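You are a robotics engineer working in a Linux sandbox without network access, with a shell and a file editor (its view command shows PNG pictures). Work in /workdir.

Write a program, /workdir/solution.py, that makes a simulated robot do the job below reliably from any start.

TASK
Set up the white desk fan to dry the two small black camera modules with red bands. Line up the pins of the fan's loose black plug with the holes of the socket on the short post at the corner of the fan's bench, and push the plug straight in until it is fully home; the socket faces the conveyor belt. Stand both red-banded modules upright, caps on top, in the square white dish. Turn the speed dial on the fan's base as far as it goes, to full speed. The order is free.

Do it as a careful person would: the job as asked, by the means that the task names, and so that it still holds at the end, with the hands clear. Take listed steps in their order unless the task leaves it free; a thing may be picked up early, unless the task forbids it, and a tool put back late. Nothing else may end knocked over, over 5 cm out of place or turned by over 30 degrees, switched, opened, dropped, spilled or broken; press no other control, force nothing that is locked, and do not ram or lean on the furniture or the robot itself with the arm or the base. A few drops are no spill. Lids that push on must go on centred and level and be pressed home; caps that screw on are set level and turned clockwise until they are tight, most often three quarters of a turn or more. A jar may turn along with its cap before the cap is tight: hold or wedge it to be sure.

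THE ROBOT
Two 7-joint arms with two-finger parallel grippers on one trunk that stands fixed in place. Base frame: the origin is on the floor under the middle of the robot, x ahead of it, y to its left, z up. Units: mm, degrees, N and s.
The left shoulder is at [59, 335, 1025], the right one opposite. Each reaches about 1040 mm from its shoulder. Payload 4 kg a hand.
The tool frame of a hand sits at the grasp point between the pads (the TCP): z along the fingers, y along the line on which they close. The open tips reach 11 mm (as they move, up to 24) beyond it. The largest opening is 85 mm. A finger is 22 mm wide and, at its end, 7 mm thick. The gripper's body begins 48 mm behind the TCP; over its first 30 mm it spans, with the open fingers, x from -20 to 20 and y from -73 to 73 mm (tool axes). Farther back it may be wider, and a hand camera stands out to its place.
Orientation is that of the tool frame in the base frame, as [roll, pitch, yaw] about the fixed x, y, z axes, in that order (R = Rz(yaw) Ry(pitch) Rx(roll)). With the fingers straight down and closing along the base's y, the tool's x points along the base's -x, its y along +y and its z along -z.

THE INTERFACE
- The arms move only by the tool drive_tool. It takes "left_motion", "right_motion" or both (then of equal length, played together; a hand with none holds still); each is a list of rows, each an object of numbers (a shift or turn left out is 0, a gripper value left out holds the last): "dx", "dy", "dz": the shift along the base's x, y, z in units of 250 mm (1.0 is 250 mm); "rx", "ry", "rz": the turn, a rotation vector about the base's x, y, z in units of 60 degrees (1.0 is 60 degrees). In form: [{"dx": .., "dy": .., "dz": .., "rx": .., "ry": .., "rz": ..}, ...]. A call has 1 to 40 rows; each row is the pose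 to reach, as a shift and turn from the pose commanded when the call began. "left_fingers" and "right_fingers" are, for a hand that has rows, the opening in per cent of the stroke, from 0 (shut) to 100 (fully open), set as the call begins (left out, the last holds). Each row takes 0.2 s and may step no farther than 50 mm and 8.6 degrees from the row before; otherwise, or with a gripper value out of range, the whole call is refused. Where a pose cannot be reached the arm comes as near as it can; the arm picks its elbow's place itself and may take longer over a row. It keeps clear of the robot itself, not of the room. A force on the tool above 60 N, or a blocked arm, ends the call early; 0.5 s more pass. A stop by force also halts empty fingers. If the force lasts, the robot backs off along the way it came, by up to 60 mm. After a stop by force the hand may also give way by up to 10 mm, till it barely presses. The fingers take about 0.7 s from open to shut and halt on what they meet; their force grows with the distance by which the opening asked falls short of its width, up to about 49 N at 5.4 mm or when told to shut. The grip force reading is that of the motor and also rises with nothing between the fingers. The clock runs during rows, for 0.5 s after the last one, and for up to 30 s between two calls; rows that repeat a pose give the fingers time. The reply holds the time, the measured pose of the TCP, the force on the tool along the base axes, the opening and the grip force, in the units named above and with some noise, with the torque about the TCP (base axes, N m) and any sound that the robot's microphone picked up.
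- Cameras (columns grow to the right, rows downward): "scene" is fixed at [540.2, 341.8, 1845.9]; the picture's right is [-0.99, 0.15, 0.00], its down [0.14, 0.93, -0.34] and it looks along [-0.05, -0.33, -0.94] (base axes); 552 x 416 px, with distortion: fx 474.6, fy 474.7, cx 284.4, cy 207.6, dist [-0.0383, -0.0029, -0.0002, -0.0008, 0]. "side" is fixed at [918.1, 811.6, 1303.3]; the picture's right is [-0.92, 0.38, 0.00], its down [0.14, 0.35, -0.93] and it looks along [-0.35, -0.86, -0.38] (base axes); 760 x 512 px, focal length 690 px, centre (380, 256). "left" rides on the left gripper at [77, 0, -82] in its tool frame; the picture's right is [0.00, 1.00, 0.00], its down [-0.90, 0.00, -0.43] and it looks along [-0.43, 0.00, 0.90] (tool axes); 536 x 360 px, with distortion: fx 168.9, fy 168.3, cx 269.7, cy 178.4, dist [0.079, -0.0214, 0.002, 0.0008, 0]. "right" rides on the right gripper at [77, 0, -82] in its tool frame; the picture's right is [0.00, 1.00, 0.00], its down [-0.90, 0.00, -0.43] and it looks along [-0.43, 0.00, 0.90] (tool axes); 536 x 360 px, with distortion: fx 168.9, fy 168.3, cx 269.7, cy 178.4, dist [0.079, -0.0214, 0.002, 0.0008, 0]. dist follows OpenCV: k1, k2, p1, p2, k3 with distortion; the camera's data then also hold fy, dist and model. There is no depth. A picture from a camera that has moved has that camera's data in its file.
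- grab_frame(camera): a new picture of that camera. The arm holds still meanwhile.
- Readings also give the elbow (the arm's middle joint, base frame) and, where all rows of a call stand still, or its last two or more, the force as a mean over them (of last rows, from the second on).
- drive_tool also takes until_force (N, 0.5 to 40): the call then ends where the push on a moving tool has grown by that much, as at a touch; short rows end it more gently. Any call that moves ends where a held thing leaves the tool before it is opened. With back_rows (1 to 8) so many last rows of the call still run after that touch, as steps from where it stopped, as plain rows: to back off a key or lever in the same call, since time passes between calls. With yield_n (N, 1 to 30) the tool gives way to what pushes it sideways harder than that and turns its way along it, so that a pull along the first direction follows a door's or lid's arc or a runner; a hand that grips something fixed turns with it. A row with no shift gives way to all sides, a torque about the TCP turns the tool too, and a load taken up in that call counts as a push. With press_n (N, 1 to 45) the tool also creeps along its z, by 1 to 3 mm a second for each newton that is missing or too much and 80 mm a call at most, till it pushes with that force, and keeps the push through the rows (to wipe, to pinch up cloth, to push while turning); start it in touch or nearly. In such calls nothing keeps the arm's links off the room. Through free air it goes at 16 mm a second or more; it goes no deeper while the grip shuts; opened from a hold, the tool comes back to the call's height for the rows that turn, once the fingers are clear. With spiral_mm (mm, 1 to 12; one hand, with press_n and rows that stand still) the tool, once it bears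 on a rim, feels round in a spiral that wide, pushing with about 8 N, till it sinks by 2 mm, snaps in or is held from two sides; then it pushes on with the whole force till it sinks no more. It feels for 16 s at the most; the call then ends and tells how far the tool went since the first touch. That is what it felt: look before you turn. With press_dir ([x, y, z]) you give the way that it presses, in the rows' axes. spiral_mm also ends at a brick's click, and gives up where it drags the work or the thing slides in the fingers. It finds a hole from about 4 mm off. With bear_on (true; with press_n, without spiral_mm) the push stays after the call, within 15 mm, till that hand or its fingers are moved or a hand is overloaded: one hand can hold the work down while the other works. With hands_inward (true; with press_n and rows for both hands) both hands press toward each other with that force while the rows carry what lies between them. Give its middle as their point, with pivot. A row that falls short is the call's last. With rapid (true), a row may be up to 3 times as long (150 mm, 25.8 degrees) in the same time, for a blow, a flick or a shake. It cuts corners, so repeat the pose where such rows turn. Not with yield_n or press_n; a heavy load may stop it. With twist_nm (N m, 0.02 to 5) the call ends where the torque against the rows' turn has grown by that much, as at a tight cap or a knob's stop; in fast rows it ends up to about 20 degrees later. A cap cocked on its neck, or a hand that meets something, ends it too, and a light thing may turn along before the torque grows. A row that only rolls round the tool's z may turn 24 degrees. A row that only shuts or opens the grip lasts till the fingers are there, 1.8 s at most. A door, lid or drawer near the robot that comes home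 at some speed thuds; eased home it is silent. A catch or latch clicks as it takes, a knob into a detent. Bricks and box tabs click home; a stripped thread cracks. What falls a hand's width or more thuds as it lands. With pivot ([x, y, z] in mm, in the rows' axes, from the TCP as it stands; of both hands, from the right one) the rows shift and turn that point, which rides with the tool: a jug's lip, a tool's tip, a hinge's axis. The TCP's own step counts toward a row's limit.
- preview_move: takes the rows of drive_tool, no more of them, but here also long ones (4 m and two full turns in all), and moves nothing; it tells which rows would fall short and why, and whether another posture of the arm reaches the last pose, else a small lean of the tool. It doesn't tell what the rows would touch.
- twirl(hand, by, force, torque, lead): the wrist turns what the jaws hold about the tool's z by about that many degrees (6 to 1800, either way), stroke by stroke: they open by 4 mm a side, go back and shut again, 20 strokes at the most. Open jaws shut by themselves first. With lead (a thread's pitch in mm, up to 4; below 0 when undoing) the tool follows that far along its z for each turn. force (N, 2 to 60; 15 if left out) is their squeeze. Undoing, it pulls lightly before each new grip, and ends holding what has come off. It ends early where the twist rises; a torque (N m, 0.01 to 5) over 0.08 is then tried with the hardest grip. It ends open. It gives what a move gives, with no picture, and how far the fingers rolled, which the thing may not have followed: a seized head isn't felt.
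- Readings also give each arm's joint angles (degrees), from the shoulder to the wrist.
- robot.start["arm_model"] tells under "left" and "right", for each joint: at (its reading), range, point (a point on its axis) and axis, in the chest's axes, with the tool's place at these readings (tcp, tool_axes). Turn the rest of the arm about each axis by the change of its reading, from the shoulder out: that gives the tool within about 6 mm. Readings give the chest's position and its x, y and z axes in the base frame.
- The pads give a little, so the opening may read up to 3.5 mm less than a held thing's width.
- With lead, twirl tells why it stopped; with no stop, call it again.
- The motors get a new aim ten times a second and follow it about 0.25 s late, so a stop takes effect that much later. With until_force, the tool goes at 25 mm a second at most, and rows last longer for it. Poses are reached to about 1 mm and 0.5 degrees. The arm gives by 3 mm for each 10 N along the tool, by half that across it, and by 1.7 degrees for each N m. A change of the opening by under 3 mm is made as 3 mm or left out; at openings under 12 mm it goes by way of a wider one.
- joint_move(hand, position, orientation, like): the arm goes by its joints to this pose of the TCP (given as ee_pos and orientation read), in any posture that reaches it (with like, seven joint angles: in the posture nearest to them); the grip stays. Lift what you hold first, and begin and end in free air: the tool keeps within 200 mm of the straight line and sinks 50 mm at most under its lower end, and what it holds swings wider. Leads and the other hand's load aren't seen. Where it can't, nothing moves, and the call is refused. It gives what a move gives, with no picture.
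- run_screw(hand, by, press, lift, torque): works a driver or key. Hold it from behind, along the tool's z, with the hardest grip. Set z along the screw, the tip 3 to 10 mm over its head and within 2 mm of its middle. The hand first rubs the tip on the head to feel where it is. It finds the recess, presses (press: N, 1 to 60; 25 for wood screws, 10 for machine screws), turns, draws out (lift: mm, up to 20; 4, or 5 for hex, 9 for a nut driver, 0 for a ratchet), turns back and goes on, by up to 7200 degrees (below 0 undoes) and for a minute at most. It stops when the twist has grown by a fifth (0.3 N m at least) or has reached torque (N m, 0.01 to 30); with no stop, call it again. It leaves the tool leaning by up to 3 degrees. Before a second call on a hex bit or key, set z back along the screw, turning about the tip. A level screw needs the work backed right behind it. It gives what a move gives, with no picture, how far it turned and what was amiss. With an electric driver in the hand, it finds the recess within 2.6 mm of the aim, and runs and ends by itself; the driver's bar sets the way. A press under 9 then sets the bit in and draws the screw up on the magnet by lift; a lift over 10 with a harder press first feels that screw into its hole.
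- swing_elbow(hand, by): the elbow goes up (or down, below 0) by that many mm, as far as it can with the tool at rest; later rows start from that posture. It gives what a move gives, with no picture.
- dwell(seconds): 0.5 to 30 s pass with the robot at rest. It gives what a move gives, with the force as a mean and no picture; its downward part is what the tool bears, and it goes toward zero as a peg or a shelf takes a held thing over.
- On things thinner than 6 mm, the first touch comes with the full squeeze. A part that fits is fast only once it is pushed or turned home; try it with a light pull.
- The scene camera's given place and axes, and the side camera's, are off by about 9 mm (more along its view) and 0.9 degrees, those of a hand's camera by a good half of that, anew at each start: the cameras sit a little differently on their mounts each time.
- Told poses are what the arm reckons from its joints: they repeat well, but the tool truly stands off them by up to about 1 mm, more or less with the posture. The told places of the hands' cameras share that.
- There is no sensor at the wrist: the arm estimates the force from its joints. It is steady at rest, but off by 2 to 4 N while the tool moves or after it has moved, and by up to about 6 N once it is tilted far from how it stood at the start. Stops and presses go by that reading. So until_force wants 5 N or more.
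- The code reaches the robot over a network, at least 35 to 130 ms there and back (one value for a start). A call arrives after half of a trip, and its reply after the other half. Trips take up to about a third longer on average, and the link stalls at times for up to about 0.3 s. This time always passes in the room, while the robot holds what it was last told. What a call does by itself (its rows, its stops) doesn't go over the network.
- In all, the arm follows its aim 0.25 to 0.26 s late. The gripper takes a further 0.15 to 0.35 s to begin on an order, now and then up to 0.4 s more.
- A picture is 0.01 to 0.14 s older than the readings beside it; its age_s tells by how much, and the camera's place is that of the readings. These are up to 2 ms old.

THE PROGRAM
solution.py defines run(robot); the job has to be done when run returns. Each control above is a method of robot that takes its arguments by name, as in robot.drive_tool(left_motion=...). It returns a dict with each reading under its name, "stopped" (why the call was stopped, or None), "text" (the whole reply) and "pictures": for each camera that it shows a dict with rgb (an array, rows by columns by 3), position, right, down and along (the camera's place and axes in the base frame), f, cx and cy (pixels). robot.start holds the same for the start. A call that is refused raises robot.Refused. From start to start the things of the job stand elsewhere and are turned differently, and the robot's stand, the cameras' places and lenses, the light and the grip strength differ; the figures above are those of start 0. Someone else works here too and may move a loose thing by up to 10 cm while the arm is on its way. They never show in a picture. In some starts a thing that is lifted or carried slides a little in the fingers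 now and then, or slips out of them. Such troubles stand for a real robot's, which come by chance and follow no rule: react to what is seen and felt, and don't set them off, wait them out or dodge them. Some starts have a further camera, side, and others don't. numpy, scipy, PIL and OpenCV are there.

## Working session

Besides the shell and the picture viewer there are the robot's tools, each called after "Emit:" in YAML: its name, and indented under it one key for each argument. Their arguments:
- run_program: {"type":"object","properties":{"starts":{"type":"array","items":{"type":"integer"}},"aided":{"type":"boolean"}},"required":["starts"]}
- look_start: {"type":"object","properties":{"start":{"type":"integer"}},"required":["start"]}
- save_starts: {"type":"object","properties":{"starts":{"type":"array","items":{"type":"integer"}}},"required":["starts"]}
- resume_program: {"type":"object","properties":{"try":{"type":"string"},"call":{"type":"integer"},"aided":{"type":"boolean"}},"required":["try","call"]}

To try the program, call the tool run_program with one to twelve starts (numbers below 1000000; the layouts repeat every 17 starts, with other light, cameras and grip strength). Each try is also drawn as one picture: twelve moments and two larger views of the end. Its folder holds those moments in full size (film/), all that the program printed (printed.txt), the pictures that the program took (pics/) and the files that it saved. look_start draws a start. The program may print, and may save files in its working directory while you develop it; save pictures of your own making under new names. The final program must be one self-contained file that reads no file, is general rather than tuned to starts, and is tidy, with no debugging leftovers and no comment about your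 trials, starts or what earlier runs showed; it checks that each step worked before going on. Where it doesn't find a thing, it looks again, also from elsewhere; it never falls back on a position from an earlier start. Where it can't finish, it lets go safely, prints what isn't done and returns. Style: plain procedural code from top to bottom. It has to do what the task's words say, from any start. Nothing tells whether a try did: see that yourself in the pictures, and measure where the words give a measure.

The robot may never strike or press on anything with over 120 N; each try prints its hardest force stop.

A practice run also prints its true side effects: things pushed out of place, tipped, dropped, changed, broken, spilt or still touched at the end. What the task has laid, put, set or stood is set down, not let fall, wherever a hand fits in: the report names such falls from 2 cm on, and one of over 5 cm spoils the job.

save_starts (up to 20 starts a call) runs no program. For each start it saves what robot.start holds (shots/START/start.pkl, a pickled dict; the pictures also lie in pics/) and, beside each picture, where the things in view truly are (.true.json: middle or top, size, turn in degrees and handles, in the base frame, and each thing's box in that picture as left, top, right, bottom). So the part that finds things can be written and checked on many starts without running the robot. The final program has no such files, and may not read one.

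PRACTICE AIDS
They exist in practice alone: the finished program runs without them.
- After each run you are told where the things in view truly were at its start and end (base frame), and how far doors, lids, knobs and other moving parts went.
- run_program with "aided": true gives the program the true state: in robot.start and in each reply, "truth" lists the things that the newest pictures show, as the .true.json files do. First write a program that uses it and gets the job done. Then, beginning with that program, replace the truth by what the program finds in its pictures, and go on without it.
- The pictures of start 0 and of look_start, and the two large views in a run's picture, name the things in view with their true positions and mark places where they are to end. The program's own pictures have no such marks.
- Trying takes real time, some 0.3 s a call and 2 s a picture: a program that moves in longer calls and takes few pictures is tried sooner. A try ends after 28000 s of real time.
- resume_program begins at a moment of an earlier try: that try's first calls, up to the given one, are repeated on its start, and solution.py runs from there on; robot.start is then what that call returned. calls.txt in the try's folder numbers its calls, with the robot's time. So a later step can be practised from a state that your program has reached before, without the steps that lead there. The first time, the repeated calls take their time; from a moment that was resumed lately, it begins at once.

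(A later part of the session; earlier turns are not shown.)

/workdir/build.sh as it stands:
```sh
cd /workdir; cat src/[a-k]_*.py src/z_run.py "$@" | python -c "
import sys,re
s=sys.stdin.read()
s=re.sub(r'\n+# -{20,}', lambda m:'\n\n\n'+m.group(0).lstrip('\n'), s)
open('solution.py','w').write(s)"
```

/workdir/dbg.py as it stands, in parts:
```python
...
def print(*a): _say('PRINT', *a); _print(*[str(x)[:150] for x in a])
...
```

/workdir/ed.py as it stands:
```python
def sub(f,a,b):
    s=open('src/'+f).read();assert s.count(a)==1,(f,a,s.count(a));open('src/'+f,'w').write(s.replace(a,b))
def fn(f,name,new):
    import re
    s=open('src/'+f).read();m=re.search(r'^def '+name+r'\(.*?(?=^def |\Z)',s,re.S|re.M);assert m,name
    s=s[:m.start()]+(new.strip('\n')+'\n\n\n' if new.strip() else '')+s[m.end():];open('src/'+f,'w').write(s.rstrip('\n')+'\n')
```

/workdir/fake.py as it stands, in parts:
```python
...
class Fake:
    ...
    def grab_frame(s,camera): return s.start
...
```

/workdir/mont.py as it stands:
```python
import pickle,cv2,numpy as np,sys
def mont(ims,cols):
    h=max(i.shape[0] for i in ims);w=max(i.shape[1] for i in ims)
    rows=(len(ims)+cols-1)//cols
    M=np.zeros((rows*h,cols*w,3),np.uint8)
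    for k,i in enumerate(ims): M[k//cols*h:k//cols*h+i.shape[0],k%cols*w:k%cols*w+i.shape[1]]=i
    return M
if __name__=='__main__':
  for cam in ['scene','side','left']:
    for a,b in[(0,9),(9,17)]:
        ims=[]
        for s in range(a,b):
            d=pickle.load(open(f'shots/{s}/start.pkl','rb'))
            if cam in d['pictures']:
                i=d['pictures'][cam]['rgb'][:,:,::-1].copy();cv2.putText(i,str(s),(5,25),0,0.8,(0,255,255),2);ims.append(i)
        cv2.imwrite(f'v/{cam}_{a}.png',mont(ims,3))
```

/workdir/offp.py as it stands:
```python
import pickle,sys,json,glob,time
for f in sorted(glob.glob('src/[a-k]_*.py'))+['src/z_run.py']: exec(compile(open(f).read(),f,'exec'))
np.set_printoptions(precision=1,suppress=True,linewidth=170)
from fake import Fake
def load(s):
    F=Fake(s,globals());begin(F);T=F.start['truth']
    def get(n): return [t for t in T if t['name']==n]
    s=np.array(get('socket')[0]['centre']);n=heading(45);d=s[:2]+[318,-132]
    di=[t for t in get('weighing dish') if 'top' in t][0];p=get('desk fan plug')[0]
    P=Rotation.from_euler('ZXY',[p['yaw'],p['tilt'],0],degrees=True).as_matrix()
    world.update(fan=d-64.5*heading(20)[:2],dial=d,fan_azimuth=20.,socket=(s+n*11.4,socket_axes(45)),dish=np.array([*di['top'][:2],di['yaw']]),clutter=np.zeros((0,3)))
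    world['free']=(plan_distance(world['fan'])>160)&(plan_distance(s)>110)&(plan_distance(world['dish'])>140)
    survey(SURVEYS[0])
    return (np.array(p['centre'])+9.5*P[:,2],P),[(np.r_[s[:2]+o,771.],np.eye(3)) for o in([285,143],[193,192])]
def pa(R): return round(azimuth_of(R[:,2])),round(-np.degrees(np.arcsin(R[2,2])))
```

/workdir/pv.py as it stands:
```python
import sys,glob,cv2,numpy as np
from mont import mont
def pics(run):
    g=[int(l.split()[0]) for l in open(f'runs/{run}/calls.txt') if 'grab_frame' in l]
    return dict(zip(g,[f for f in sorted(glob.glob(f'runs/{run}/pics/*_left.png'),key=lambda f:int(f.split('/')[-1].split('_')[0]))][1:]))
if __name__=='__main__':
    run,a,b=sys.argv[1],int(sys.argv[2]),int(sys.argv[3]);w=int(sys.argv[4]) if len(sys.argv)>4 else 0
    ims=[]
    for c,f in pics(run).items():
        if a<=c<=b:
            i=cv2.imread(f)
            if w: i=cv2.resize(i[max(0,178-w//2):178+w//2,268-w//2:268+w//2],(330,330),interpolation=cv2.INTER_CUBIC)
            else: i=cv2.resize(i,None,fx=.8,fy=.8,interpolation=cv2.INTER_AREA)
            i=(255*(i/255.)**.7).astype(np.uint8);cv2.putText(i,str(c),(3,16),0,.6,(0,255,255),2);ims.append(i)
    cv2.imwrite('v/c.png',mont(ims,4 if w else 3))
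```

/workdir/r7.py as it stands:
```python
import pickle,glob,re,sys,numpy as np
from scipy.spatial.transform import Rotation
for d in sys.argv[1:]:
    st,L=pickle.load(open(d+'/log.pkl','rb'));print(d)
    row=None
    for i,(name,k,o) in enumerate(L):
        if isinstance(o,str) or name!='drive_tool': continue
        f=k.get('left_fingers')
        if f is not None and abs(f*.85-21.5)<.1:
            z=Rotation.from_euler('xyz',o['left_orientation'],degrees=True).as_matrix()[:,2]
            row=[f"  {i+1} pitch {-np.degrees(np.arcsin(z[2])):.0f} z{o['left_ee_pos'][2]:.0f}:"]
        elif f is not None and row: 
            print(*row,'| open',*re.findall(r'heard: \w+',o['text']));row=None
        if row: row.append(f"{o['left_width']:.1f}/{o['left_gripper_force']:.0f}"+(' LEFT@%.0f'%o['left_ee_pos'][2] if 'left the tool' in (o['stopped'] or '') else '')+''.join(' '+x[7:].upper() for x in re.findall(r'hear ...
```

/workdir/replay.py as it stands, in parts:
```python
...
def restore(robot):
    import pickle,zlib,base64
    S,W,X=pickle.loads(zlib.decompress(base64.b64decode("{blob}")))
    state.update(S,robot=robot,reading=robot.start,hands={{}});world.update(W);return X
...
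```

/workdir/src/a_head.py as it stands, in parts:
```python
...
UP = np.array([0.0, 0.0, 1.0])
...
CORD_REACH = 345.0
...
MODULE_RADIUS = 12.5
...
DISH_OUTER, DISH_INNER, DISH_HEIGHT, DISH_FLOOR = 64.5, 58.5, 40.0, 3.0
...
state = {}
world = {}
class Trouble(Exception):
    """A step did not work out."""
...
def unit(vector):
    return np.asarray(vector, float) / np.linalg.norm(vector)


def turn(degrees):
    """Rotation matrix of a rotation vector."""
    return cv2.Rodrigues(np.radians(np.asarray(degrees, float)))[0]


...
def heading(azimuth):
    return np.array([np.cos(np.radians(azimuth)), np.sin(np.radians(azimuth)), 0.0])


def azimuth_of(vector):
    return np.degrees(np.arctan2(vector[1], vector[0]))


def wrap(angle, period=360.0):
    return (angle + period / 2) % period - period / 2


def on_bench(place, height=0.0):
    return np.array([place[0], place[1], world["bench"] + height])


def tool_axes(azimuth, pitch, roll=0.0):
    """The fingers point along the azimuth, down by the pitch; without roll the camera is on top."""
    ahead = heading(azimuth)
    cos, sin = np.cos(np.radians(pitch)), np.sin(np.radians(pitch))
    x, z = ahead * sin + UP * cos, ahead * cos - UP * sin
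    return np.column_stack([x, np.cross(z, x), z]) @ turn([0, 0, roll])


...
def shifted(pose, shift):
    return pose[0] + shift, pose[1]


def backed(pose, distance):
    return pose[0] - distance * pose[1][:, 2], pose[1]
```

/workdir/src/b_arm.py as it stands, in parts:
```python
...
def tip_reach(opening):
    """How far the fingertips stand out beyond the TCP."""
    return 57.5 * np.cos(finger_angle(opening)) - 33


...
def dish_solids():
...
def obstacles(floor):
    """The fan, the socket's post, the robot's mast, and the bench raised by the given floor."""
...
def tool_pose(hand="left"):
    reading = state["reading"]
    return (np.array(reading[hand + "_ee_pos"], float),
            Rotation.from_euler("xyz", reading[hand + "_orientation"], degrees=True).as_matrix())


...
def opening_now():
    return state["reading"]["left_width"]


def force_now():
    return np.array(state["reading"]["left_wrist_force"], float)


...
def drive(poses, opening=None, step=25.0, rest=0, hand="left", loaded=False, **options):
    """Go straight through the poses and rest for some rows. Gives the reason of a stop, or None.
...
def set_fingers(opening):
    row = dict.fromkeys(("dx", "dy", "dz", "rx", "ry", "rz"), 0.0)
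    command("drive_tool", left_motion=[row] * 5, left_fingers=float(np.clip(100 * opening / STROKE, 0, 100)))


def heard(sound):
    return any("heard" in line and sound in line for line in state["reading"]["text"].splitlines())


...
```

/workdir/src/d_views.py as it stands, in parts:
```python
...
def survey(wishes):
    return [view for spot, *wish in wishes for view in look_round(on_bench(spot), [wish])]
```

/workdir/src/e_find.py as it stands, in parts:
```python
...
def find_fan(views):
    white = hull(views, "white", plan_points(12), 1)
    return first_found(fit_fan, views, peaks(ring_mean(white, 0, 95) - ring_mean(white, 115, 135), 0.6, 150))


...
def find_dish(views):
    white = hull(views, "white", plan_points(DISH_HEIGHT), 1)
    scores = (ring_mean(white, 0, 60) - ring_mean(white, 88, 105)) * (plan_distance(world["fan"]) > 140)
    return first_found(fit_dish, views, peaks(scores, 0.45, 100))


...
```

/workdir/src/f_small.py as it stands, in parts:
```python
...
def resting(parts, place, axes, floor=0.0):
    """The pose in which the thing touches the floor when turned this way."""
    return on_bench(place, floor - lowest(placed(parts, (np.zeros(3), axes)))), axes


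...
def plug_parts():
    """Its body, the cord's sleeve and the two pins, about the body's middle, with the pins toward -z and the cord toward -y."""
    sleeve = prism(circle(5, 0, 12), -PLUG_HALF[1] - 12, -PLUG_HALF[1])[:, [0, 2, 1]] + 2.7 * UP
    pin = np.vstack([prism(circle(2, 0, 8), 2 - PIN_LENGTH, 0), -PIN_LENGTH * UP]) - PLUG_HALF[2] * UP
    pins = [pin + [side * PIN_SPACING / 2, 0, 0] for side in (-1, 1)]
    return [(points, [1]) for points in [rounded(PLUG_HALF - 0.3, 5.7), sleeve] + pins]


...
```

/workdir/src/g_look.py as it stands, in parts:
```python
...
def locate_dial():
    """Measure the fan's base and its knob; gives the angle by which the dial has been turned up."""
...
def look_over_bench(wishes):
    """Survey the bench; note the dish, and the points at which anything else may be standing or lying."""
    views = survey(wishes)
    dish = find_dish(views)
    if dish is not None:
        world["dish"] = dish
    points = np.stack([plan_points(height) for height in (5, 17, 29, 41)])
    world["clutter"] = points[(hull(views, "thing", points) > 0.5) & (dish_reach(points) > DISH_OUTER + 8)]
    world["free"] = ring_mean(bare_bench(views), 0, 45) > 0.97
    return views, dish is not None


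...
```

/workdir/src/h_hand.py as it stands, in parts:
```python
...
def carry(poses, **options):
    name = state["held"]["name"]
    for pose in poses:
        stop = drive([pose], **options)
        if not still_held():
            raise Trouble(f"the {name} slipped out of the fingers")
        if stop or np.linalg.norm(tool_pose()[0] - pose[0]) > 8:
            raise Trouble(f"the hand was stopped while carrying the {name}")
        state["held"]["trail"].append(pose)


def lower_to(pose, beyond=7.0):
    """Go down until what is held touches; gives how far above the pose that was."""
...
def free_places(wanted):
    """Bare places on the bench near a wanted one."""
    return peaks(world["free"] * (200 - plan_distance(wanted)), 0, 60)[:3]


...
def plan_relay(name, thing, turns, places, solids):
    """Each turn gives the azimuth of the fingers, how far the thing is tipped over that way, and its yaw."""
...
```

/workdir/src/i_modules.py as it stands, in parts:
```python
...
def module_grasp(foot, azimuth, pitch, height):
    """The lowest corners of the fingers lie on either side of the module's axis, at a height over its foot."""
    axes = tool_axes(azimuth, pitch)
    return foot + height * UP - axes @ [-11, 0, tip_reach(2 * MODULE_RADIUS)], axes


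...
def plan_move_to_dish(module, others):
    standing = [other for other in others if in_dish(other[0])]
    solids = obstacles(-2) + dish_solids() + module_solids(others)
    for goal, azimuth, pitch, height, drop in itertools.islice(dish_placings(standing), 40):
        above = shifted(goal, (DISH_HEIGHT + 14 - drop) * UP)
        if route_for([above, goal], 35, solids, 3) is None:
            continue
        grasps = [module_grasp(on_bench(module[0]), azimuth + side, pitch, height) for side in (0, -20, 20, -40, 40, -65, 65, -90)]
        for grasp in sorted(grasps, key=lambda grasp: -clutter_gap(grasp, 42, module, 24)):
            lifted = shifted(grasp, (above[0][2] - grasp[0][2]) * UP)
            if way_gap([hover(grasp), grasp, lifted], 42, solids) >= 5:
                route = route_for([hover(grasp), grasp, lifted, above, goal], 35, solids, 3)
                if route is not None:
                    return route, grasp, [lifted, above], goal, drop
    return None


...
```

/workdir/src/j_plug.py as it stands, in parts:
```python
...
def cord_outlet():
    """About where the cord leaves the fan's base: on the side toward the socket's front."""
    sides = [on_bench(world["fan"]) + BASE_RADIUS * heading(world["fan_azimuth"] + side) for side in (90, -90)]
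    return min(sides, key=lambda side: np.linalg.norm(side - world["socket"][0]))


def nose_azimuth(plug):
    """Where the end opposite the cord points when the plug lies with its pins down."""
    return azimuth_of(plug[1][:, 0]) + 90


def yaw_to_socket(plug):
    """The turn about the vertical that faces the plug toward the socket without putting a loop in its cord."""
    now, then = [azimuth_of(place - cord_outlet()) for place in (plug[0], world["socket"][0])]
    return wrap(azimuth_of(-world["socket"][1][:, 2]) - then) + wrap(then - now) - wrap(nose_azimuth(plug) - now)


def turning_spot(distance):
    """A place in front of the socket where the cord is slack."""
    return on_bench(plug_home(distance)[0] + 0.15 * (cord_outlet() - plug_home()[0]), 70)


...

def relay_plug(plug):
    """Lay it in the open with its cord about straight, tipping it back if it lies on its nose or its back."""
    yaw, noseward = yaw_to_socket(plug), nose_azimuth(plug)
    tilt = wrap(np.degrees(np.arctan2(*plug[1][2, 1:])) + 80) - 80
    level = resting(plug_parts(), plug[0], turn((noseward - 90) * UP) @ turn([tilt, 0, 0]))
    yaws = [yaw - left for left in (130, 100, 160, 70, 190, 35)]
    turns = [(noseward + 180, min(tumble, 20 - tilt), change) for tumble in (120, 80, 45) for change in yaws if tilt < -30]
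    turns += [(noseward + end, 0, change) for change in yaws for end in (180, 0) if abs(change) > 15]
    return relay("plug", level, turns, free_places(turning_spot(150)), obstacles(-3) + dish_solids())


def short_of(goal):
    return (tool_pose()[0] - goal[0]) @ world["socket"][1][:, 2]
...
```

```bash
cd /workdir && python - <<'E'
from ed import *
sub('i_modules.py',"(DISH_HEIGHT + 14 - drop)","(DISH_HEIGHT + 8 - drop)")
fn('j_plug.py','relay_plug','''
def relay_plug(plug):
    """Lay it down with its cord about straight, tipping it back if it lies on its nose or its back."""
    yaw, noseward = yaw_to_socket(plug), nose_azimuth(plug)
    tilt = wrap(np.degrees(np.arctan2(*plug[1][2, 1:])) + 80) - 80
    level = resting(plug_parts(), plug[0], turn((noseward - 90) * UP) @ turn([tilt, 0, 0]))
    yaws = [yaw - left for left in (115, 140, 85, 165, 55, 190, 25)]
    turns = [(noseward + 180, min(tumble, 20 - tilt), change) for tumble in (120, 80, 45) for change in yaws if tilt < -30]
    turns += [(noseward + end, 0, change) for change in yaws for end in (180, 0) if abs(change) > 15]
    place = cord_outlet() + 0.72 * CORD_REACH * unit(cord_outlet() - on_bench(world["fan"]))
    return relay("plug", level, turns, free_places(place), obstacles(-3) + dish_solids())
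''')
sub('h_hand.py','''            raise Trouble(f"the hand was stopped while carrying the {name}")
        state["held"]["trail"].append(pose)
''','''            raise Trouble(f"the hand was stopped while carrying the {name}")
        if np.linalg.norm(force_now()[:2]) > 8.5:
            raise Trouble(f"something holds the {name} back")
        state["held"]["trail"].append(pose)
''')
sub('g_look.py','''    """Survey the bench; note the dish, and the points at which anything else may be standing or lying."""
    views = survey(wishes)
    dish = find_dish(views)
''','''    """Survey the bench; note the fan, the dish, and the points at which anything else may be standing or lying."""
    views = survey(wishes)
    fan = find_fan(views)
    if fan is not None and np.linalg.norm(fan - world["fan"]) > 15:
        world["fan"] = fan
        world.pop("dial", None)
        locate_dial()
    dish = find_dish(views)
''')
E
cat > p9.py <<'E'
exec(open('offp.py').read())
import types
res=[]
def relay(name,thing,turns,places,solids):
    p=plan_relay(name,thing,turns,places,solids)
    return None if p is None else (round(yaw_to_socket(p[2])),round(np.degrees(np.arctan2(*p[2][1][2,1:]))))
for s in (4,12,7):
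  plug,M=load(s);print(s,'initial',relay_plug(plug))
  for place in (cord_outlet()+265*heading(105),turning_spot(105)):
    for tilt in (-45,-90,180):
        print('  ',tilt,*[f"{left}:{relay_plug(resting(plug_parts(),place,turn((225-left-90)*UP)@turn([tilt,0,0])))}" for left in range(0,271,45)])
E
time OMP_NUM_THREADS=1 timeout 550 python p9.py
```

```text
4 initial (115, 33)
   -45 0:(115, 20) 45:(140, 20) 90:(140, 20) 135:(115, 20) 180:(115, 20) 225:(140, 20) 270:(140, 20)
   -90 0:(140, -10) 45:(140, -10) 90:(140, -10) 135:(140, 20) 180:(165, 20) 225:(140, -10) 270:(140, -10)
   180 0:(140, -100) 45:(165, -100) 90:(165, -100) 135:(165, -60) 180:(115, -100) 225:(165, -100) 270:(165, -100)
   -45 0:(140, 20) 45:(115, 20) 90:(140, 20) 135:(115, 20) 180:(115, 20) 225:(140, 20) 270:(115, -45)
   -90 0:(165, -10) 45:(140, -10) 90:(140, -10) 135:(140, 20) 180:(140, 20) 225:(140, -10) 270:(115, -90)
   180 0:(115, -180) 45:(140, -100) 90:(165, -100) 135:(165, -60) 180:(165, -60) 225:(165, -100) 270:(115, -180)
12 initial (115, 13)
   -45 0:(115, 20) 45:(140, 20) 90:(140, 20) 135:(115, 20) 180:(115, 20) 225:(140, 20) 270:(140, 20)
   -90 0:(140, -10) 45:(140, -10) 90:(140, -10) 135:(140, 20) 180:(165, 20) 225:(140, -10) 270:(140, -10)
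   180 0:(140, -100) 45:(165, -100) 90:(165, -100) 135:(165, -60) 180:(115, -100) 225:(165, -100) 270:(165, -100)
   -45 0:(140, 20) 45:(115, 20) 90:(140, 20) 135:(115, 20) 180:(115, 20) 225:(140, 20) 270:(115, -45)
   -90 0:(165, -10) 45:(140, -10) 90:(140, -10) 135:(140, 20) 180:(140, 20) 225:(140, -10) 270:(115, -90)
   180 0:(115, -180) 45:(140, -100) 90:(165, -100) 135:(165, -60) 180:(165, -60) 225:(165, -100) 270:(115, -180)
7 initial (115, 19)
   -45 0:(115, 20) 45:(115, 20) 90:(115, 20) 135:(115, 20) 180:(115, 20) 225:(115, 20) 270:(115, 20)
   -90 0:(190, 20) 45:(140, -10) 90:(190, 20) 135:(115, 20) 180:(190, 20) 225:(140, -10) 270:(140, -10)
   180 0:(115, -100) 45:(140, -100) 90:(115, -100) 135:(140, -60) 180:(115, -100) 225:(140, -100) 270:(140, -100)
   -45 0:(115, 20) 45:(115, 20) 90:(115, 20) 135:(115, 20) 180:(115, 20) 225:(115, 20) 270:(115, -45)
   -90 0:(140, -10) 45:(140, -10) 90:(140, -10) 135:(115, 20) 180:(115, 20) 225:(190, 20) 270:(115, -90)
   180 0:(115, -180) 45:(140, -100) 90:(140, -100) 135:(140, -60) 180:(140, -60) 225:(140, -100) 270:(115, -180)
real	7m13.159s
user	7m12.529s
sys	0m0.074s
```

```bash
cd /workdir && bash build.sh dbg.py
```

```text
(no output)
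```

Emit:
run_program:
  starts: [33,34,35,36,41,46,47,55]

```text
start 33: the program ran to its end; ended at 424 s after 206 calls; force stops 0; side effects: none; picture: runs/025_start33/film.png
truly, at the start (base frame, mm): desk fan plug middle [724.0, 64.0, 781.0], turned 7.0 degrees; socket middle [352.0, -1.0, 845.0], turned 135.0 degrees; red-banded reject module middle [636.0, 141.0, 770.0], turned 135.0 degrees; weighing dish top [914.0, -26.0, 763.0], turned 35.0 degrees; red-banded reject module middle [544.0, 191.0, 770.0], turned 135.0 degrees; desk fan speed dial middle [669.0, -133.0, 807.0], turned to 0.0 degrees (shut 0.0, open 120.0); desk fan vanes middle [643.0, -143.0, 1025.0], turned to -0.0 degrees (shut 0.0, open 180.0); desk fan middle [604.0, -157.0, 959.0], turned 110.0 degrees; round cap middle [544.0, 191.0, 777.0], turned 135.0 degrees
truly, at the end (base frame, mm): desk fan plug middle [362.0, 9.0, 845.0], turned 136.0 degrees; socket middle [352.0, -1.0, 845.0], turned 135.0 degrees; red-banded reject module middle [912.0, -24.0, 774.0], turned 155.0 degrees; weighing dish top [914.0, -26.0, 763.0], turned 35.0 degrees; red-banded reject module middle [944.0, -34.0, 774.0], turned 156.0 degrees; desk fan speed dial middle [669.0, -133.0, 807.0], turned to 120.0 degrees (shut 0.0, open 120.0); desk fan vanes middle [642.0, -142.0, 1025.0], turned to 300246.4 degrees (shut 0.0, open 180.0); desk fan cord middle [464.0, 4.0, 771.0]
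truly, parts that move: desk fan speed dial turns from 0 (shut) to 120 (open) degrees: 0 at the start, 0 to 120 on the way, 120 at the end; desk fan vanes turns from 0 (shut) to 180 (open) degrees: -0 at the start, -0 to 300246 on the way, 300246 at the end; belt speed dial turns from 0 (shut) to 180 (open) degrees: 0 at the start, 0 to 0 on the way, 0 at the end; belt main switch turns from 0 (shut) to 90 (open) degrees: 0 at the start, 0 to 0 on the way, 0 at the end; belt stop button slides from 0 (shut) to 4 (open) mm: -0 at the start, -0 to -0 on the way, -0 at the end; belt start button slides from 0 (shut) to 4 (open) mm: -0 at the start, -0 to -0 on the way, -0 at the end; emergency stop knob slides from 0 (shut) to 7 (open) mm: 0 at the start, 0 to 0 on the way, 0 at the end
All done.

start 34: the program ran to its end; ended at 427 s after 210 calls; force stops 0; side effects: none; picture: runs/025_start34/film.png
truly, at the start (base frame, mm): desk fan plug middle [523.0, 122.0, 780.0], turned -83.0 degrees; socket middle [387.0, 34.0, 845.0], turned 135.0 degrees; red-banded reject module middle [672.0, 177.0, 770.0], turned 135.0 degrees; weighing dish top [857.0, 65.0, 763.0], turned 74.0 degrees; red-banded reject module middle [580.0, 226.0, 770.0], turned 135.0 degrees; desk fan speed dial middle [705.0, -98.0, 807.0], turned to 0.0 degrees (shut 0.0, open 120.0); desk fan vanes middle [678.0, -108.0, 1025.0], turned to -0.0 degrees (shut 0.0, open 180.0); desk fan middle [639.0, -122.0, 959.0], turned 110.0 degrees; desk fan cord middle [507.0, 46.0, 774.0]; round cap middle [580.0, 226.0, 777.0], turned 135.0 degrees
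truly, at the end (base frame, mm): desk fan plug middle [397.0, 44.0, 845.0], turned 135.0 degrees; socket middle [387.0, 34.0, 845.0], turned 135.0 degrees; red-banded reject module middle [840.0, 65.0, 774.0], turned 154.0 degrees; weighing dish top [857.0, 65.0, 763.0], turned 74.0 degrees; red-banded reject module middle [880.0, 58.0, 774.0], turned 135.0 degrees; desk fan speed dial middle [705.0, -98.0, 807.0], turned to 120.0 degrees (shut 0.0, open 120.0); desk fan cord middle [496.0, 25.0, 793.0]
truly, parts that move: desk fan speed dial turns from 0 (shut) to 120 (open) degrees: 0 at the start, 0 to 120 on the way, 120 at the end; desk fan vanes turns from 0 (shut) to 180 (open) degrees: -0 at the start, -0 to 301180 on the way, 301180 at the end; belt speed dial turns from 0 (shut) to 180 (open) degrees: 0 at the start, 0 to 0 on the way, 0 at the end; belt main switch turns from 0 (shut) to 90 (open) degrees: 0 at the start, 0 to 0 on the way, 0 at the end; tester hood turns from 0 (shut) to 105 (open) degrees: -0 at the start, -0 to -0 on the way, -0 at the end; belt start button slides from 0 (shut) to 4 (open) mm: -0 at the start, -0 to -0 on the way, -0 at the end; belt stop button slides from 0 (shut) to 4 (open) mm: -0 at the start, -0 to -0 on the way, -0 at the end
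All done.

start 35: the program ran to its end; ended at 414 s after 208 calls; force stops 0; side effects: none; picture: runs/025_start35/film.png
truly, at the start (base frame, mm): desk fan plug middle [471.0, 127.0, 781.0], turned 100.0 degrees; socket middle [352.0, -1.0, 845.0], turned 135.0 degrees; red-banded reject module middle [636.0, 141.0, 770.0], turned 135.0 degrees; weighing dish top [863.0, 15.0, 763.0], turned 87.0 degrees; red-banded reject module middle [544.0, 191.0, 770.0], turned 135.0 degrees; desk fan speed dial middle [669.0, -133.0, 807.0], turned to 0.0 degrees (shut 0.0, open 120.0); desk fan vanes middle [643.0, -143.0, 1025.0], turned to -0.0 degrees (shut 0.0, open 180.0); desk fan middle [604.0, -157.0, 959.0], turned 110.0 degrees; round cap middle [544.0, 191.0, 777.0], turned 135.0 degrees
truly, at the end (base frame, mm): desk fan plug middle [362.0, 8.0, 845.0], turned 136.0 degrees; socket middle [352.0, -1.0, 845.0], turned 135.0 degrees; red-banded reject module middle [847.0, 16.0, 774.0], turned 155.0 degrees; weighing dish top [863.0, 15.0, 763.0], turned 87.0 degrees; red-banded reject module middle [887.0, 14.0, 774.0], turned 156.0 degrees; desk fan speed dial middle [669.0, -133.0, 807.0], turned to 120.0 degrees (shut 0.0, open 120.0); desk fan cord middle [462.0, 0.0, 770.0]; desk fan vanes middle [643.0, -143.0, 1025.0], turned to 293904.9 degrees (shut 0.0, open 180.0)
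truly, parts that move: desk fan speed dial turns from 0 (shut) to 120 (open) degrees: 0 at the start, 0 to 120 on the way, 120 at the end; desk fan vanes turns from 0 (shut) to 180 (open) degrees: -0 at the start, -0 to 293905 on the way, 293905 at the end; belt speed dial turns from 0 (shut) to 180 (open) degrees: 0 at the start, 0 to 0 on the way, 0 at the end; emergency stop knob slides from 0 (shut) to 7 (open) mm: 0 at the start, 0 to 0 on the way, 0 at the end; belt main switch turns from 0 (shut) to 90 (open) degrees: 0 at the start, 0 to 0 on the way, 0 at the end
All done.

start 36: the program ran to its end; ended at 436 s after 218 calls; force stops 0; side effects: none; picture: runs/025_start36/film.png
truly, at the start (base frame, mm): desk fan plug middle [567.0, 129.0, 781.0], turned -47.0 degrees; socket middle [423.0, -1.0, 845.0], turned 135.0 degrees; red-banded reject module middle [707.0, 141.0, 770.0], turned 135.0 degrees; weighing dish top [855.0, 32.0, 763.0], turned 0.0 degrees; red-banded reject module middle [615.0, 191.0, 770.0], turned 135.0 degrees; desk fan speed dial middle [740.0, -133.0, 807.0], turned to 0.0 degrees (shut 0.0, open 120.0); desk fan vanes middle [713.0, -143.0, 1025.0], turned to -0.0 degrees (shut 0.0, open 180.0); round cap middle [615.0, 191.0, 777.0], turned 135.0 degrees; desk fan cord middle [550.0, 13.0, 779.0]
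truly, at the end (base frame, mm): desk fan plug middle [433.0, 8.0, 845.0], turned 135.0 degrees; socket middle [423.0, -1.0, 845.0], turned 135.0 degrees; red-banded reject module middle [843.0, 36.0, 774.0], turned 156.0 degrees; weighing dish top [855.0, 32.0, 763.0], turned 0.0 degrees; red-banded reject module middle [875.0, 15.0, 774.0], turned 159.0 degrees; desk fan speed dial middle [740.0, -133.0, 807.0], turned to 120.0 degrees (shut 0.0, open 120.0); desk fan cord middle [526.0, -21.0, 791.0]
truly, parts that move: desk fan speed dial turns from 0 (shut) to 120 (open) degrees: 0 at the start, 0 to 120 on the way, 120 at the end; desk fan vanes turns from 0 (shut) to 180 (open) degrees: -0 at the start, -0 to 309535 on the way, 309535 at the end; belt speed dial turns from 0 (shut) to 180 (open) degrees: 0 at the start, 0 to 0 on the way, 0 at the end; tester hood turns from 0 (shut) to 105 (open) degrees: -0 at the start, -0 to -0 on the way, -0 at the end
All done.

start 41: the program ran to its end; ended at 443 s after 202 calls; force stops 0; side effects: none; picture: runs/025_start41/film.png
truly, at the start (base frame, mm): desk fan plug middle [709.0, 100.0, 780.0], turned 68.0 degrees; socket middle [387.0, 34.0, 845.0], turned 135.0 degrees; red-banded reject module middle [672.0, 177.0, 770.0], turned 135.0 degrees; weighing dish top [990.0, -17.0, 763.0], turned 115.0 degrees; red-banded reject module middle [580.0, 226.0, 770.0], turned 135.0 degrees; desk fan speed dial middle [705.0, -98.0, 807.0], turned to 0.0 degrees (shut 0.0, open 120.0); desk fan vanes middle [678.0, -108.0, 1025.0], turned to -0.0 degrees (shut 0.0, open 180.0); desk fan middle [639.0, -122.0, 959.0], turned 110.0 degrees
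truly, at the end (base frame, mm): desk fan plug middle [397.0, 43.0, 845.0], turned 135.0 degrees; socket middle [387.0, 34.0, 845.0], turned 135.0 degrees; red-banded reject module middle [968.0, -26.0, 774.0], turned 152.0 degrees; weighing dish top [990.0, -17.0, 763.0], turned 115.0 degrees; red-banded reject module middle [982.0, 0.0, 774.0], turned 158.0 degrees; desk fan speed dial middle [705.0, -98.0, 807.0], turned to 120.0 degrees (shut 0.0, open 120.0)
truly, parts that move: desk fan speed dial turns from 0 (shut) to 120 (open) degrees: 0 at the start, 0 to 120 on the way, 120 at the end; desk fan vanes turns from 0 (shut) to 180 (open) degrees: -0 at the start, -0 to 341625 on the way, 341625 at the end; belt speed dial turns from 0 (shut) to 180 (open) degrees: 0 at the start, 0 to 0 on the way, 0 at the end; tester hood turns from 0 (shut) to 105 (open) degrees: -0 at the start, -0 to -0 on the way, -0 at the end; emergency stop knob slides from 0 (shut) to 7 (open) mm: 0 at the start, 0 to 0 on the way, 0 at the end
All done.

start 46: the program ran to its end; ended at 489 s after 234 calls; force stops 0; side effects: none; picture: runs/025_start46/film.png
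truly, at the start (base frame, mm): desk fan plug middle [429.0, -18.0, 781.0], turned 166.0 degrees; socket middle [352.0, -1.0, 845.0], turned 135.0 degrees; red-banded reject module middle [636.0, 141.0, 770.0], turned 135.0 degrees; weighing dish top [878.0, -26.0, 763.0], turned 143.0 degrees; red-banded reject module middle [544.0, 191.0, 770.0], turned 135.0 degrees; desk fan speed dial middle [669.0, -133.0, 807.0], turned to 0.0 degrees (shut 0.0, open 120.0); desk fan vanes middle [643.0, -143.0, 1025.0], turned to -0.0 degrees (shut 0.0, open 180.0); desk fan middle [604.0, -157.0, 959.0], turned 110.0 degrees
truly, at the end (base frame, mm): desk fan plug middle [362.0, 9.0, 845.0], turned 136.0 degrees; socket middle [352.0, -1.0, 845.0], turned 135.0 degrees; red-banded reject module middle [865.0, -22.0, 774.0], turned 155.0 degrees; weighing dish top [878.0, -26.0, 763.0], turned 143.0 degrees; red-banded reject module middle [901.0, -34.0, 774.0], turned 155.0 degrees; desk fan speed dial middle [669.0, -133.0, 807.0], turned to 120.0 degrees (shut 0.0, open 120.0); desk fan vanes middle [642.0, -142.0, 1025.0], turned to 292765.5 degrees (shut 0.0, open 180.0)
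truly, parts that move: desk fan speed dial turns from 0 (shut) to 120 (open) degrees: 0 at the start, 0 to 120 on the way, 120 at the end; desk fan vanes turns from 0 (shut) to 180 (open) degrees: -0 at the start, -0 to 292766 on the way, 292766 at the end; belt speed dial turns from 0 (shut) to 180 (open) degrees: 0 at the start, 0 to 0 on the way, 0 at the end; belt main switch turns from 0 (shut) to 90 (open) degrees: 0 at the start, 0 to 0 on the way, 0 at the end; emergency stop knob slides from 0 (shut) to 7 (open) mm: 0 at the start, 0 to 0 on the way, 0 at the end
All done.

start 47: the program ran to its end; ended at 1254 s after 540 calls; force stops 0; side effects: none; picture: runs/025_start47/film.png
truly, at the start (base frame, mm): desk fan plug middle [487.0, 166.0, 781.0], turned 70.0 degrees; socket middle [387.0, 34.0, 845.0], turned 135.0 degrees; red-banded reject module middle [672.0, 177.0, 770.0], turned 135.0 degrees; weighing dish top [999.0, -39.0, 763.0], turned 121.0 degrees; red-banded reject module middle [580.0, 226.0, 770.0], turned 135.0 degrees; desk fan speed dial middle [705.0, -98.0, 807.0], turned to 0.0 degrees (shut 0.0, open 120.0); desk fan vanes middle [678.0, -108.0, 1025.0], turned to -0.0 degrees (shut 0.0, open 180.0); desk fan middle [639.0, -122.0, 959.0], turned 110.0 degrees; desk fan cord middle [547.0, 73.0, 788.0]; round cap middle [580.0, 226.0, 777.0], turned 135.0 degrees
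truly, at the end (base frame, mm): desk fan plug middle [397.0, 44.0, 845.0], turned 136.0 degrees; socket middle [387.0, 34.0, 845.0], turned 135.0 degrees; red-banded reject module middle [689.0, 138.0, 770.0], turned 141.0 degrees; weighing dish top [999.0, -39.0, 763.0], turned 121.0 degrees; red-banded reject module middle [580.0, 226.0, 770.0], turned 135.0 degrees; desk fan speed dial middle [705.0, -98.0, 807.0], turned to 120.0 degrees (shut 0.0, open 120.0); round cap middle [580.0, 226.0, 777.0], turned 135.0 degrees; desk fan cord middle [490.0, 24.0, 782.0]
truly, parts that move: desk fan speed dial turns from 0 (shut) to 120 (open) degrees: 0 at the start, 0 to 120 on the way, 120 at the end; desk fan vanes turns from 0 (shut) to 180 (open) degrees: -0 at the start, -0 to 1.48196e+06 on the way, 1.48196e+06 at the end; belt speed dial turns from 0 (shut) to 180 (open) degrees: 0 at the start, 0 to 0 on the way, 0 at the end; belt main switch turns from 0 (shut) to 90 (open) degrees: 0 at the start, 0 to 0 on the way, 0 at the end; tester hood turns from 0 (shut) to 105 (open) degrees: -0 at the start, -0 to -0 on the way, -0 at the end; emergency stop knob slides from 0 (shut) to 7 (open) mm: 0 at the start, 0 to 0 on the way, 0 at the end
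stand_modules: the fingers did not close on the module as planned
stand_modules: the fingers did not close on the module as planned
stand_modules: the fingers did not close on the module as planned
stand_modules: the fingers did not close on the module as planned
stand_modules: the fingers did not close on the module as planned
stand_modules: the fingers did not close on the module as planned
stand_modules: the fingers did not close on the module as planned
stand_modules: the fingers did not close on the module as planned
stand_modules: the fingers did not close on the module as planned
stand_modules: the fingers did not close on the module as planned
Not done: the two modules standing in the dish

start 55: the program ran to its end; ended at 508 s after 243 calls; force stops 0; side effects: none; picture: runs/025_start55/film.png
truly, at the start (base frame, mm): desk fan plug middle [724.0, 90.0, 778.0], turned -159.0 degrees; socket middle [352.0, -1.0, 845.0], turned 135.0 degrees; red-banded reject module middle [636.0, 141.0, 770.0], turned 135.0 degrees; weighing dish top [882.0, -59.0, 763.0], turned -152.0 degrees; red-banded reject module middle [544.0, 191.0, 770.0], turned 135.0 degrees; desk fan speed dial middle [669.0, -133.0, 807.0], turned to 0.0 degrees (shut 0.0, open 120.0); desk fan vanes middle [643.0, -143.0, 1025.0], turned to -0.0 degrees (shut 0.0, open 180.0); desk fan middle [604.0, -157.0, 959.0], turned 110.0 degrees; round cap middle [544.0, 191.0, 777.0], turned 135.0 degrees; desk fan cord middle [628.0, 44.0, 768.0]; round cap middle [636.0, 141.0, 777.0], turned 135.0 degrees
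truly, at the end (base frame, mm): desk fan plug middle [362.0, 9.0, 845.0], turned 136.0 degrees; socket middle [352.0, -1.0, 845.0], turned 135.0 degrees; red-banded reject module middle [879.0, -47.0, 774.0], turned 153.0 degrees; weighing dish top [882.0, -59.0, 763.0], turned -152.0 degrees; red-banded reject module middle [908.0, -72.0, 774.0], turned 155.0 degrees; desk fan speed dial middle [668.0, -132.0, 807.0], turned to 120.0 degrees (shut 0.0, open 120.0); desk fan cord middle [458.0, 2.0, 773.0]; desk fan vanes middle [641.0, -142.0, 1025.0], turned to 303811.1 degrees (shut 0.0, open 180.0)
truly, parts that move: desk fan speed dial turns from 0 (shut) to 120 (open) degrees: 0 at the start, 0 to 120 on the way, 120 at the end; desk fan vanes turns from 0 (shut) to 180 (open) degrees: -0 at the start, -0 to 303811 on the way, 303811 at the end; belt speed dial turns from 0 (shut) to 180 (open) degrees: 0 at the start, 0 to 0 on the way, 0 at the end; emergency stop knob slides from 0 (shut) to 7 (open) mm: 0 at the start, 0 to 0 on the way, 0 at the end; belt main switch turns from 0 (shut) to 90 (open) degrees: 0 at the start, 0 to 0 on the way, 0 at the end
All done.
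```

```bash
cd /workdir && grep -v "module_places\|calibrate" runs/025_start47/dbg.txt | cut -c1-180 | head -32; python r7.py runs/025_start47 runs/025_start41 runs/025_start33 runs/015_start13; python - <<'E'
import pickle,numpy as np
st,L=pickle.load(open('runs/025_start47/log.pkl','rb'))
for i in range(56,66):
    n,k,o=L[i];print(i+1,n,k.get('left_fingers'),o.get('left_ee_pos'),o.get('left_orientation'),o.get('left_width'),o.get('left_gripper_force'))
E
python pv.py 025_start47 50 70 120
```

```text
4 t=7 fit_fan None [0.28]
4 t=7 fit_fan [ 650.2 -134.3] [0.07]
25 t=42 fit_fan [ 643.5 -119.8] [0.04]
25 t=42 fit_knob [704.2 -97.3  17.6] [0.04]
25 t=42 locate_dial 2.773846352831285 
33 t=56 fit_fan [ 648.3 -120.2] [0.05]
33 t=56 fit_dish [1000.9  -35.4   31.6] [0.01]
38 t=65 fit_dish [998.7 -39.7  31.6] [0.]
38 t=65 fit_module None (([1063.64, 1011.53,  820.11]), (0.588281), (1.4270781))
38 t=65 fit_module <[671.7 178.3 771.8] yaw -2 z [0.0, 0.0, 1.0]> (([ 47.22,  72.04, 150.73]), (0.11371179), (0.5103508))
38 t=65 fit_module <[579.8 226.8 771.8] yaw -6 z [0.0, 0.0, 1.0]> (([ 50.89,  71.51, 161.64]), (0.10048688), (0.68503016))
38 t=65 fit_module None (([618.81, 621.79, 588.1 ]), (0.829001), (0.72895753))
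46 t=87 fit_module <[670.8 176.9 771.8] yaw 6 z [0.0, 0.0, 1.0]> (([ 68.35, 212.17, 389.6 ]), (0.0895675), (0.28087297))
56 t=114 fit_module <[578.8 226.3 771.8] yaw -9 z [0.0, 0.0, 1.0]> (([ 64.41, 285.82, 382.71]), (0.0720863), (0.27618325))
56 t=114 plan_move_to_dish True 
61 t=131 still_there True [0.08]
63 t=137 PRINT stand_modules: the fingers did not close on the module as planned
75 t=158 fit_fan [ 647.8 -120.4] [0.06]
75 t=158 fit_dish [1001.1  -36.3   31.2] [0.01]
80 t=170 fit_dish [998.2 -39.9  31.4] [0.]
80 t=170 fit_module None (([1080.21, 1027.67,  831.96]), (0.59044415), (1.4096103))
80 t=170 fit_module <[672.6 175.  771.8] yaw 0 z [0.0, 0.0, 1.0]> (([ 52.6 ,  76.37, 157.69]), (0.12404864), (0.57643634))
80 t=170 fit_module <[579.4 226.6 771.8] yaw 4 z [0.0, 0.0, 1.0]> (([ 52.1 ,  68.42, 158.57]), (0.095276766), (0.69872105))
80 t=170 fit_module None (([628.85, 632.57, 601.07]), (0.79608124), (0.71499103))
88 t=192 fit_module <[672.1 173.7 771.8] yaw -5 z [0.0, 0.0, 1.0]> (([ 70.04, 222.33, 386.16]), (0.09745021), (0.26348892))
98 t=219 fit_module <[579.1 226.4 771.8] yaw -8 z [0.0, 0.0, 1.0]> (([ 93.19, 321.48, 409.27]), (0.07207128), (0.25636733))
98 t=219 plan_move_to_dish True 
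103 t=233 still_there True [0.08]
105 t=239 PRINT stand_modules: the fingers did not close on the module as planned
117 t=260 fit_fan [ 647.8 -120.1] [0.06]
117 t=260 fit_dish [1000.6  -36.2   31.3] [0.01]
122 t=272 fit_dish [998.5 -39.7  31.6] [0.]
runs/025_start47
  63 pitch 30 z798: 21.6/1 | open
  105 pitch 30 z798: 21.6/2 | open
  147 pitch 30 z798: 22.1/1 | open
  189 pitch 30 z798: 22.1/1 | open
  231 pitch 30 z798: 21.6/1 | open
  274 pitch 30 z798: 21.6/1 | open
  316 pitch 30 z798: 22.1/1 | open
  448 pitch 30 z797: 21.6/0 | open
  490 pitch 30 z797: 21.6/0 | open
  532 pitch 30 z798: 21.6/1 | open
runs/025_start41
  64 pitch 40 z800: 23.9/18 23.9/18 23.9/18 23.9/18 23.9/18 | open
  83 pitch 40 z799: 24.5/18 24.5/18 24.5/18 24.5/18 24.5/18 | open
runs/025_start33
  62 pitch 45 z800: 24.1/16 24.1/16 24.1/16 24.1/16 24.1/16 | open
  80 pitch 45 z798: 24.1/16 24.1/16 24.1/16 24.1/16 24.1/16 | open
runs/015_start13
57 joint_move None [585.2, 208.7, 940.1] [163.0, -38.9, 12.3] 85.1 0.1
58 joint_move None [396.7, 374.6, 1052.2] [174.7, -20.6, -12.7] 85.1 0.1
59 joint_move None [536.5, 280.1, 957.4] [167.9, -36.7, -42.9] 85.1 0.0
60 joint_move None [644.8, 224.8, 851.6] [179.5, -59.9, -61.5] 85.1 0.1
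61 grab_frame None None None None None
62 drive_tool 49.411764705882355 [663.4, 190.3, 797.5] [-179.9, -60.1, -61.9] 42.1 0.1
63 drive_tool 25.294117647058822 [663.5, 190.7, 798.0] [-179.8, -60.2, -62.0] 21.6 0.7
64 drive_tool 37.1764705882353 [663.8, 190.2, 797.2] [-179.8, -60.2, -62.0] 31.3 0.1
65 drive_tool None [663.7, 190.3, 862.3] [-179.6, -60.0, -62.1] 31.3 0.0
66 drive_tool 100.0 [663.5, 190.2, 862.3] [-179.6, -60.0, -62.1] 85.1 0.1
```

View /workdir/v/c.png

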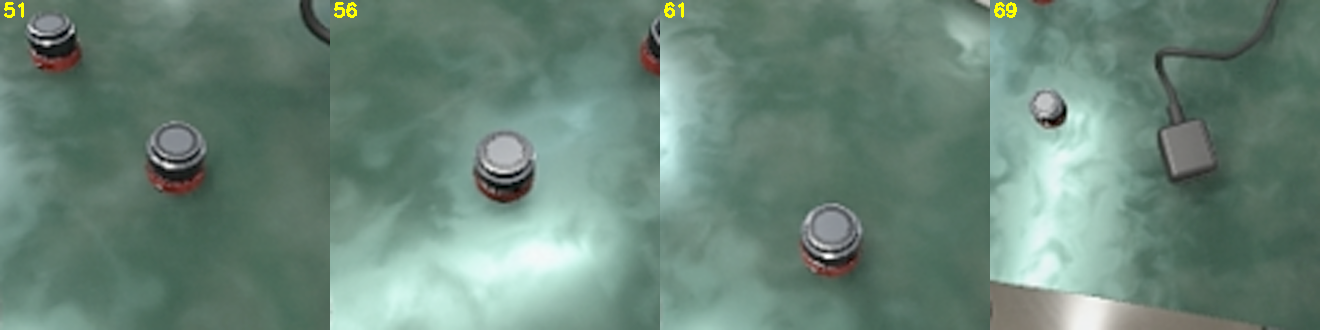

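```bash
cd /workdir && OMP_NUM_THREADS=1 timeout 500 python replay.py 025_start47 61 && cat > x_h.py <<'E'


def run(robot):
    X = restore(robot)
    module = X['module']
    az = azimuth_of(tool_pose()[1][:, 2])
    for deeper in (4, 7, 1):
        row = []
        for h in (9, 11, 13, 14, 15, 16):
            g = backed(module_grasp(on_bench(module[0]), az, 30, h), -deeper)
            drive([g], 42, step=8, rest=2)
            set_fingers(21.5)
            row.append(f"{h}:{opening_now():.1f}/{state['reading']['left_gripper_force']:.0f}" + ("POP" if heard("pop") else ""))
            set_fingers(42)
        print(deeper, *row)
    g = backed(module_grasp(on_bench(module[0]), az, 8, 12), 25)
    drive([shifted(g, 22 * UP)], 85, step=8, rest=2, until_force=10)
    robot.grab_frame(camera="left")
E
bash build.sh snap_025_start47_61.py x_h.py
```

```text
354368 ['modules', 'module', 'others', 'way', 'goal']
```

Emit:
resume_program:
  try: "025_start47"
  call: 61

```text
start 47: the program ran to its end; ended at 232 s after 56 calls; force stops 0; side effects: none; picture: runs/026_start47/film.png
truly, at the start (base frame, mm): desk fan plug middle [487.0, 166.0, 781.0], turned 70.0 degrees; socket middle [387.0, 34.0, 845.0], turned 135.0 degrees; red-banded reject module middle [672.0, 177.0, 770.0], turned 135.0 degrees; weighing dish top [999.0, -39.0, 763.0], turned 121.0 degrees; red-banded reject module middle [580.0, 226.0, 770.0], turned 135.0 degrees; desk fan speed dial middle [705.0, -98.0, 807.0], turned to 0.0 degrees (shut 0.0, open 120.0); desk fan vanes middle [678.0, -108.0, 1025.0], turned to -0.0 degrees (shut 0.0, open 180.0); desk fan middle [639.0, -122.0, 959.0], turned 110.0 degrees; desk fan cord middle [547.0, 73.0, 788.0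]; round cap middle [580.0, 226.0, 777.0], turned 135.0 degrees
truly, at the end (base frame, mm): desk fan plug middle [487.0, 166.0, 781.0], turned 70.0 degrees; socket middle [387.0, 34.0, 845.0], turned 135.0 degrees; red-banded reject module middle [673.0, 175.0, 770.0], turned 126.0 degrees; weighing dish top [999.0, -39.0, 763.0], turned 121.0 degrees; red-banded reject module middle [580.0, 226.0, 770.0], turned 135.0 degrees; desk fan speed dial middle [705.0, -98.0, 807.0], turned to 0.0 degrees (shut 0.0, open 120.0); round cap middle [673.0, 175.0, 777.0], turned 126.0 degrees; round cap middle [580.0, 226.0, 777.0], turned 135.0 degrees; desk fan cord middle [547.0, 73.0, 788.0]; desk fan middle [639.0, -122.0, 959.0], turned 110.0 degrees; desk fan vanes middle [678.0, -108.0, 1025.0], turned to -0.0 degrees (shut 0.0, open 180.0); weighing dish middle [999.0, -39.0, 780.0], turned 121.0 degrees
truly, parts that move: desk fan speed dial turns from 0 (shut) to 120 (open) degrees: 0 at the start, 0 to 0 on the way, 0 at the end; desk fan vanes turns from 0 (shut) to 180 (open) degrees: -0 at the start, -0 to -0 on the way, -0 at the end; belt speed dial turns from 0 (shut) to 180 (open) degrees: 0 at the start, 0 to 0 on the way, 0 at the end; belt main switch turns from 0 (shut) to 90 (open) degrees: 0 at the start, 0 to 0 on the way, 0 at the end; tester hood turns from 0 (shut) to 105 (open) degrees: -0 at the start, -0 to -0 on the way, -0 at the end
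4 9:25.5/22 11:25.5/22 13:25.5/21 14:25.5/22 15:25.5/21 16:24.8/16
7 9:25.3/21 11:25.3/17 13:25.3/16 14:25.3/17 15:25.3/18 16:25.3/16
1 9:25.3/17 11:24.4/17 13:24.4/17 14:24.4/16 15:23.9/16 16:23.9/18
```

```bash
cd /workdir && python - <<'E'
from ed import *
fn('i_modules.py','module_grasp','''
def module_grasp(foot, azimuth, pitch, height):
    """The fingers' lower edges pass the module's axis at a height over its foot; the flatter they lie, the farther they pass it."""
    axes = tool_axes(azimuth, pitch)
    return foot + height * UP - axes @ [-11, 0, tip_reach(2 * MODULE_RADIUS) - max(60 - pitch, 0) / 5.5], axes
''')
E
cat > p10.py <<'E'
exec(open('offp.py').read())
from multiprocessing import Pool
def job(s):
    out=[]
    for trial in range(3 if s in (7,13,16,4) else 1):
        plug,M=load(s);t=time.time()
        if trial: world['dish']=world['dish']+np.array([[0,0,0],[2.5,-2,1],[-2,2,-1]][trial])
        p=plan_move_to_dish(M[0],M[1:])
        if p is None: out.append('NONE');continue
        def desc(p):
            g=p[3];pitch=pa(g[1])[1];c=g[0]+g[1]@[-11,0,tip_reach(25)-max(60-pitch,0)/5.5]
            return c,f"{pa(g[1])} h{c[2]-763-p[4]:.0f} drop{p[4]}"
        c,d=desc(p);q=plan_move_to_dish(M[1],[(np.r_[c[:2],774],np.eye(3))])
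        out.append(d+' | '+(desc(q)[1]+' sep %.0f'%np.linalg.norm((desc(q)[0]-c)[:2]) if q else 'NONE')+' %.0fs'%(time.time()-t))
    return s,out
with Pool(2) as P:
    for r in P.map(job,range(17),1): print(*r)
E
time OMP_NUM_THREADS=1 python p10.py
```

```text
0 ['(-19, 60) h6 drop0 | (-19, 60) h6 drop0 sep 40 2s']
1 ['(-22, 60) h8 drop0 | (-22, 55) h8 drop0 sep 38 5s']
2 ['(-21, 60) h8 drop0 | (-21, 60) h8 drop0 sep 38 5s']
3 ['(-23, 65) h8 drop0 | (-23, 60) h8 drop0 sep 37 4s']
4 ['(-34, 50) h14 drop0 | (-34, 45) h8 drop0 sep 38 5s', '(-34, 50) h14 drop0 | (-34, 45) h8 drop0 sep 36 5s', '(-34, 50) h14 drop0 | (-34, 45) h8 drop0 sep 38 5s']
5 ['(-17, 65) h6 drop0 | (-17, 65) h6 drop0 sep 41 1s']
6 ['(-36, 45) h15 drop6 | (-36, 40) h14 drop0 sep 45 6s']
7 ['(-29, 35) h15 drop12 | (-21, 40) h15 drop12 sep 36 7s', '(-29, 35) h15 drop12 | (-29, 35) h15 drop12 sep 32 7s', '(-29, 35) h15 drop12 | (-21, 45) h15 drop12 sep 36 7s']
8 ['(-20, 65) h6 drop0 | (-20, 65) h6 drop0 sep 40 1s']
9 ['(-27, 65) h6 drop0 | (-27, 65) h6 drop0 sep 40 1s']
10 ['(-33, 45) h15 drop0 | (-25, 40) h14 drop0 sep 38 7s']
11 ['(-17, 65) h6 drop0 | (-17, 65) h6 drop0 sep 40 1s']
12 ['(-32, 50) h8 drop0 | (-24, 60) h8 drop0 sep 44 4s']
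13 ['(-30, 35) h16 drop16 | (-22, 35) h16 drop16 sep 32 6s', '(-30, 35) h16 drop16 | (-22, 35) h16 drop16 sep 32 6s', '(-30, 35) h16 drop16 | (-30, 35) h16 drop16 sep 31 6s']
14 ['(-26, 65) h6 drop0 | (-26, 60) h6 drop0 sep 40 1s']
15 ['(-28, 65) h6 drop0 | (-28, 65) h6 drop0 sep 40 1s']
16 ['(-31, 45) h14 drop0 | (-23, 45) h14 drop0 sep 34 6s', '(-31, 45) h14 drop0 | (-23, 40) h14 drop0 sep 34 6s', '(-39, 45) h14 drop0 | (-23, 45) h14 drop0 sep 34 6s']
real	1m0.014s
user	1m52.529s
sys	0m0.947s
```

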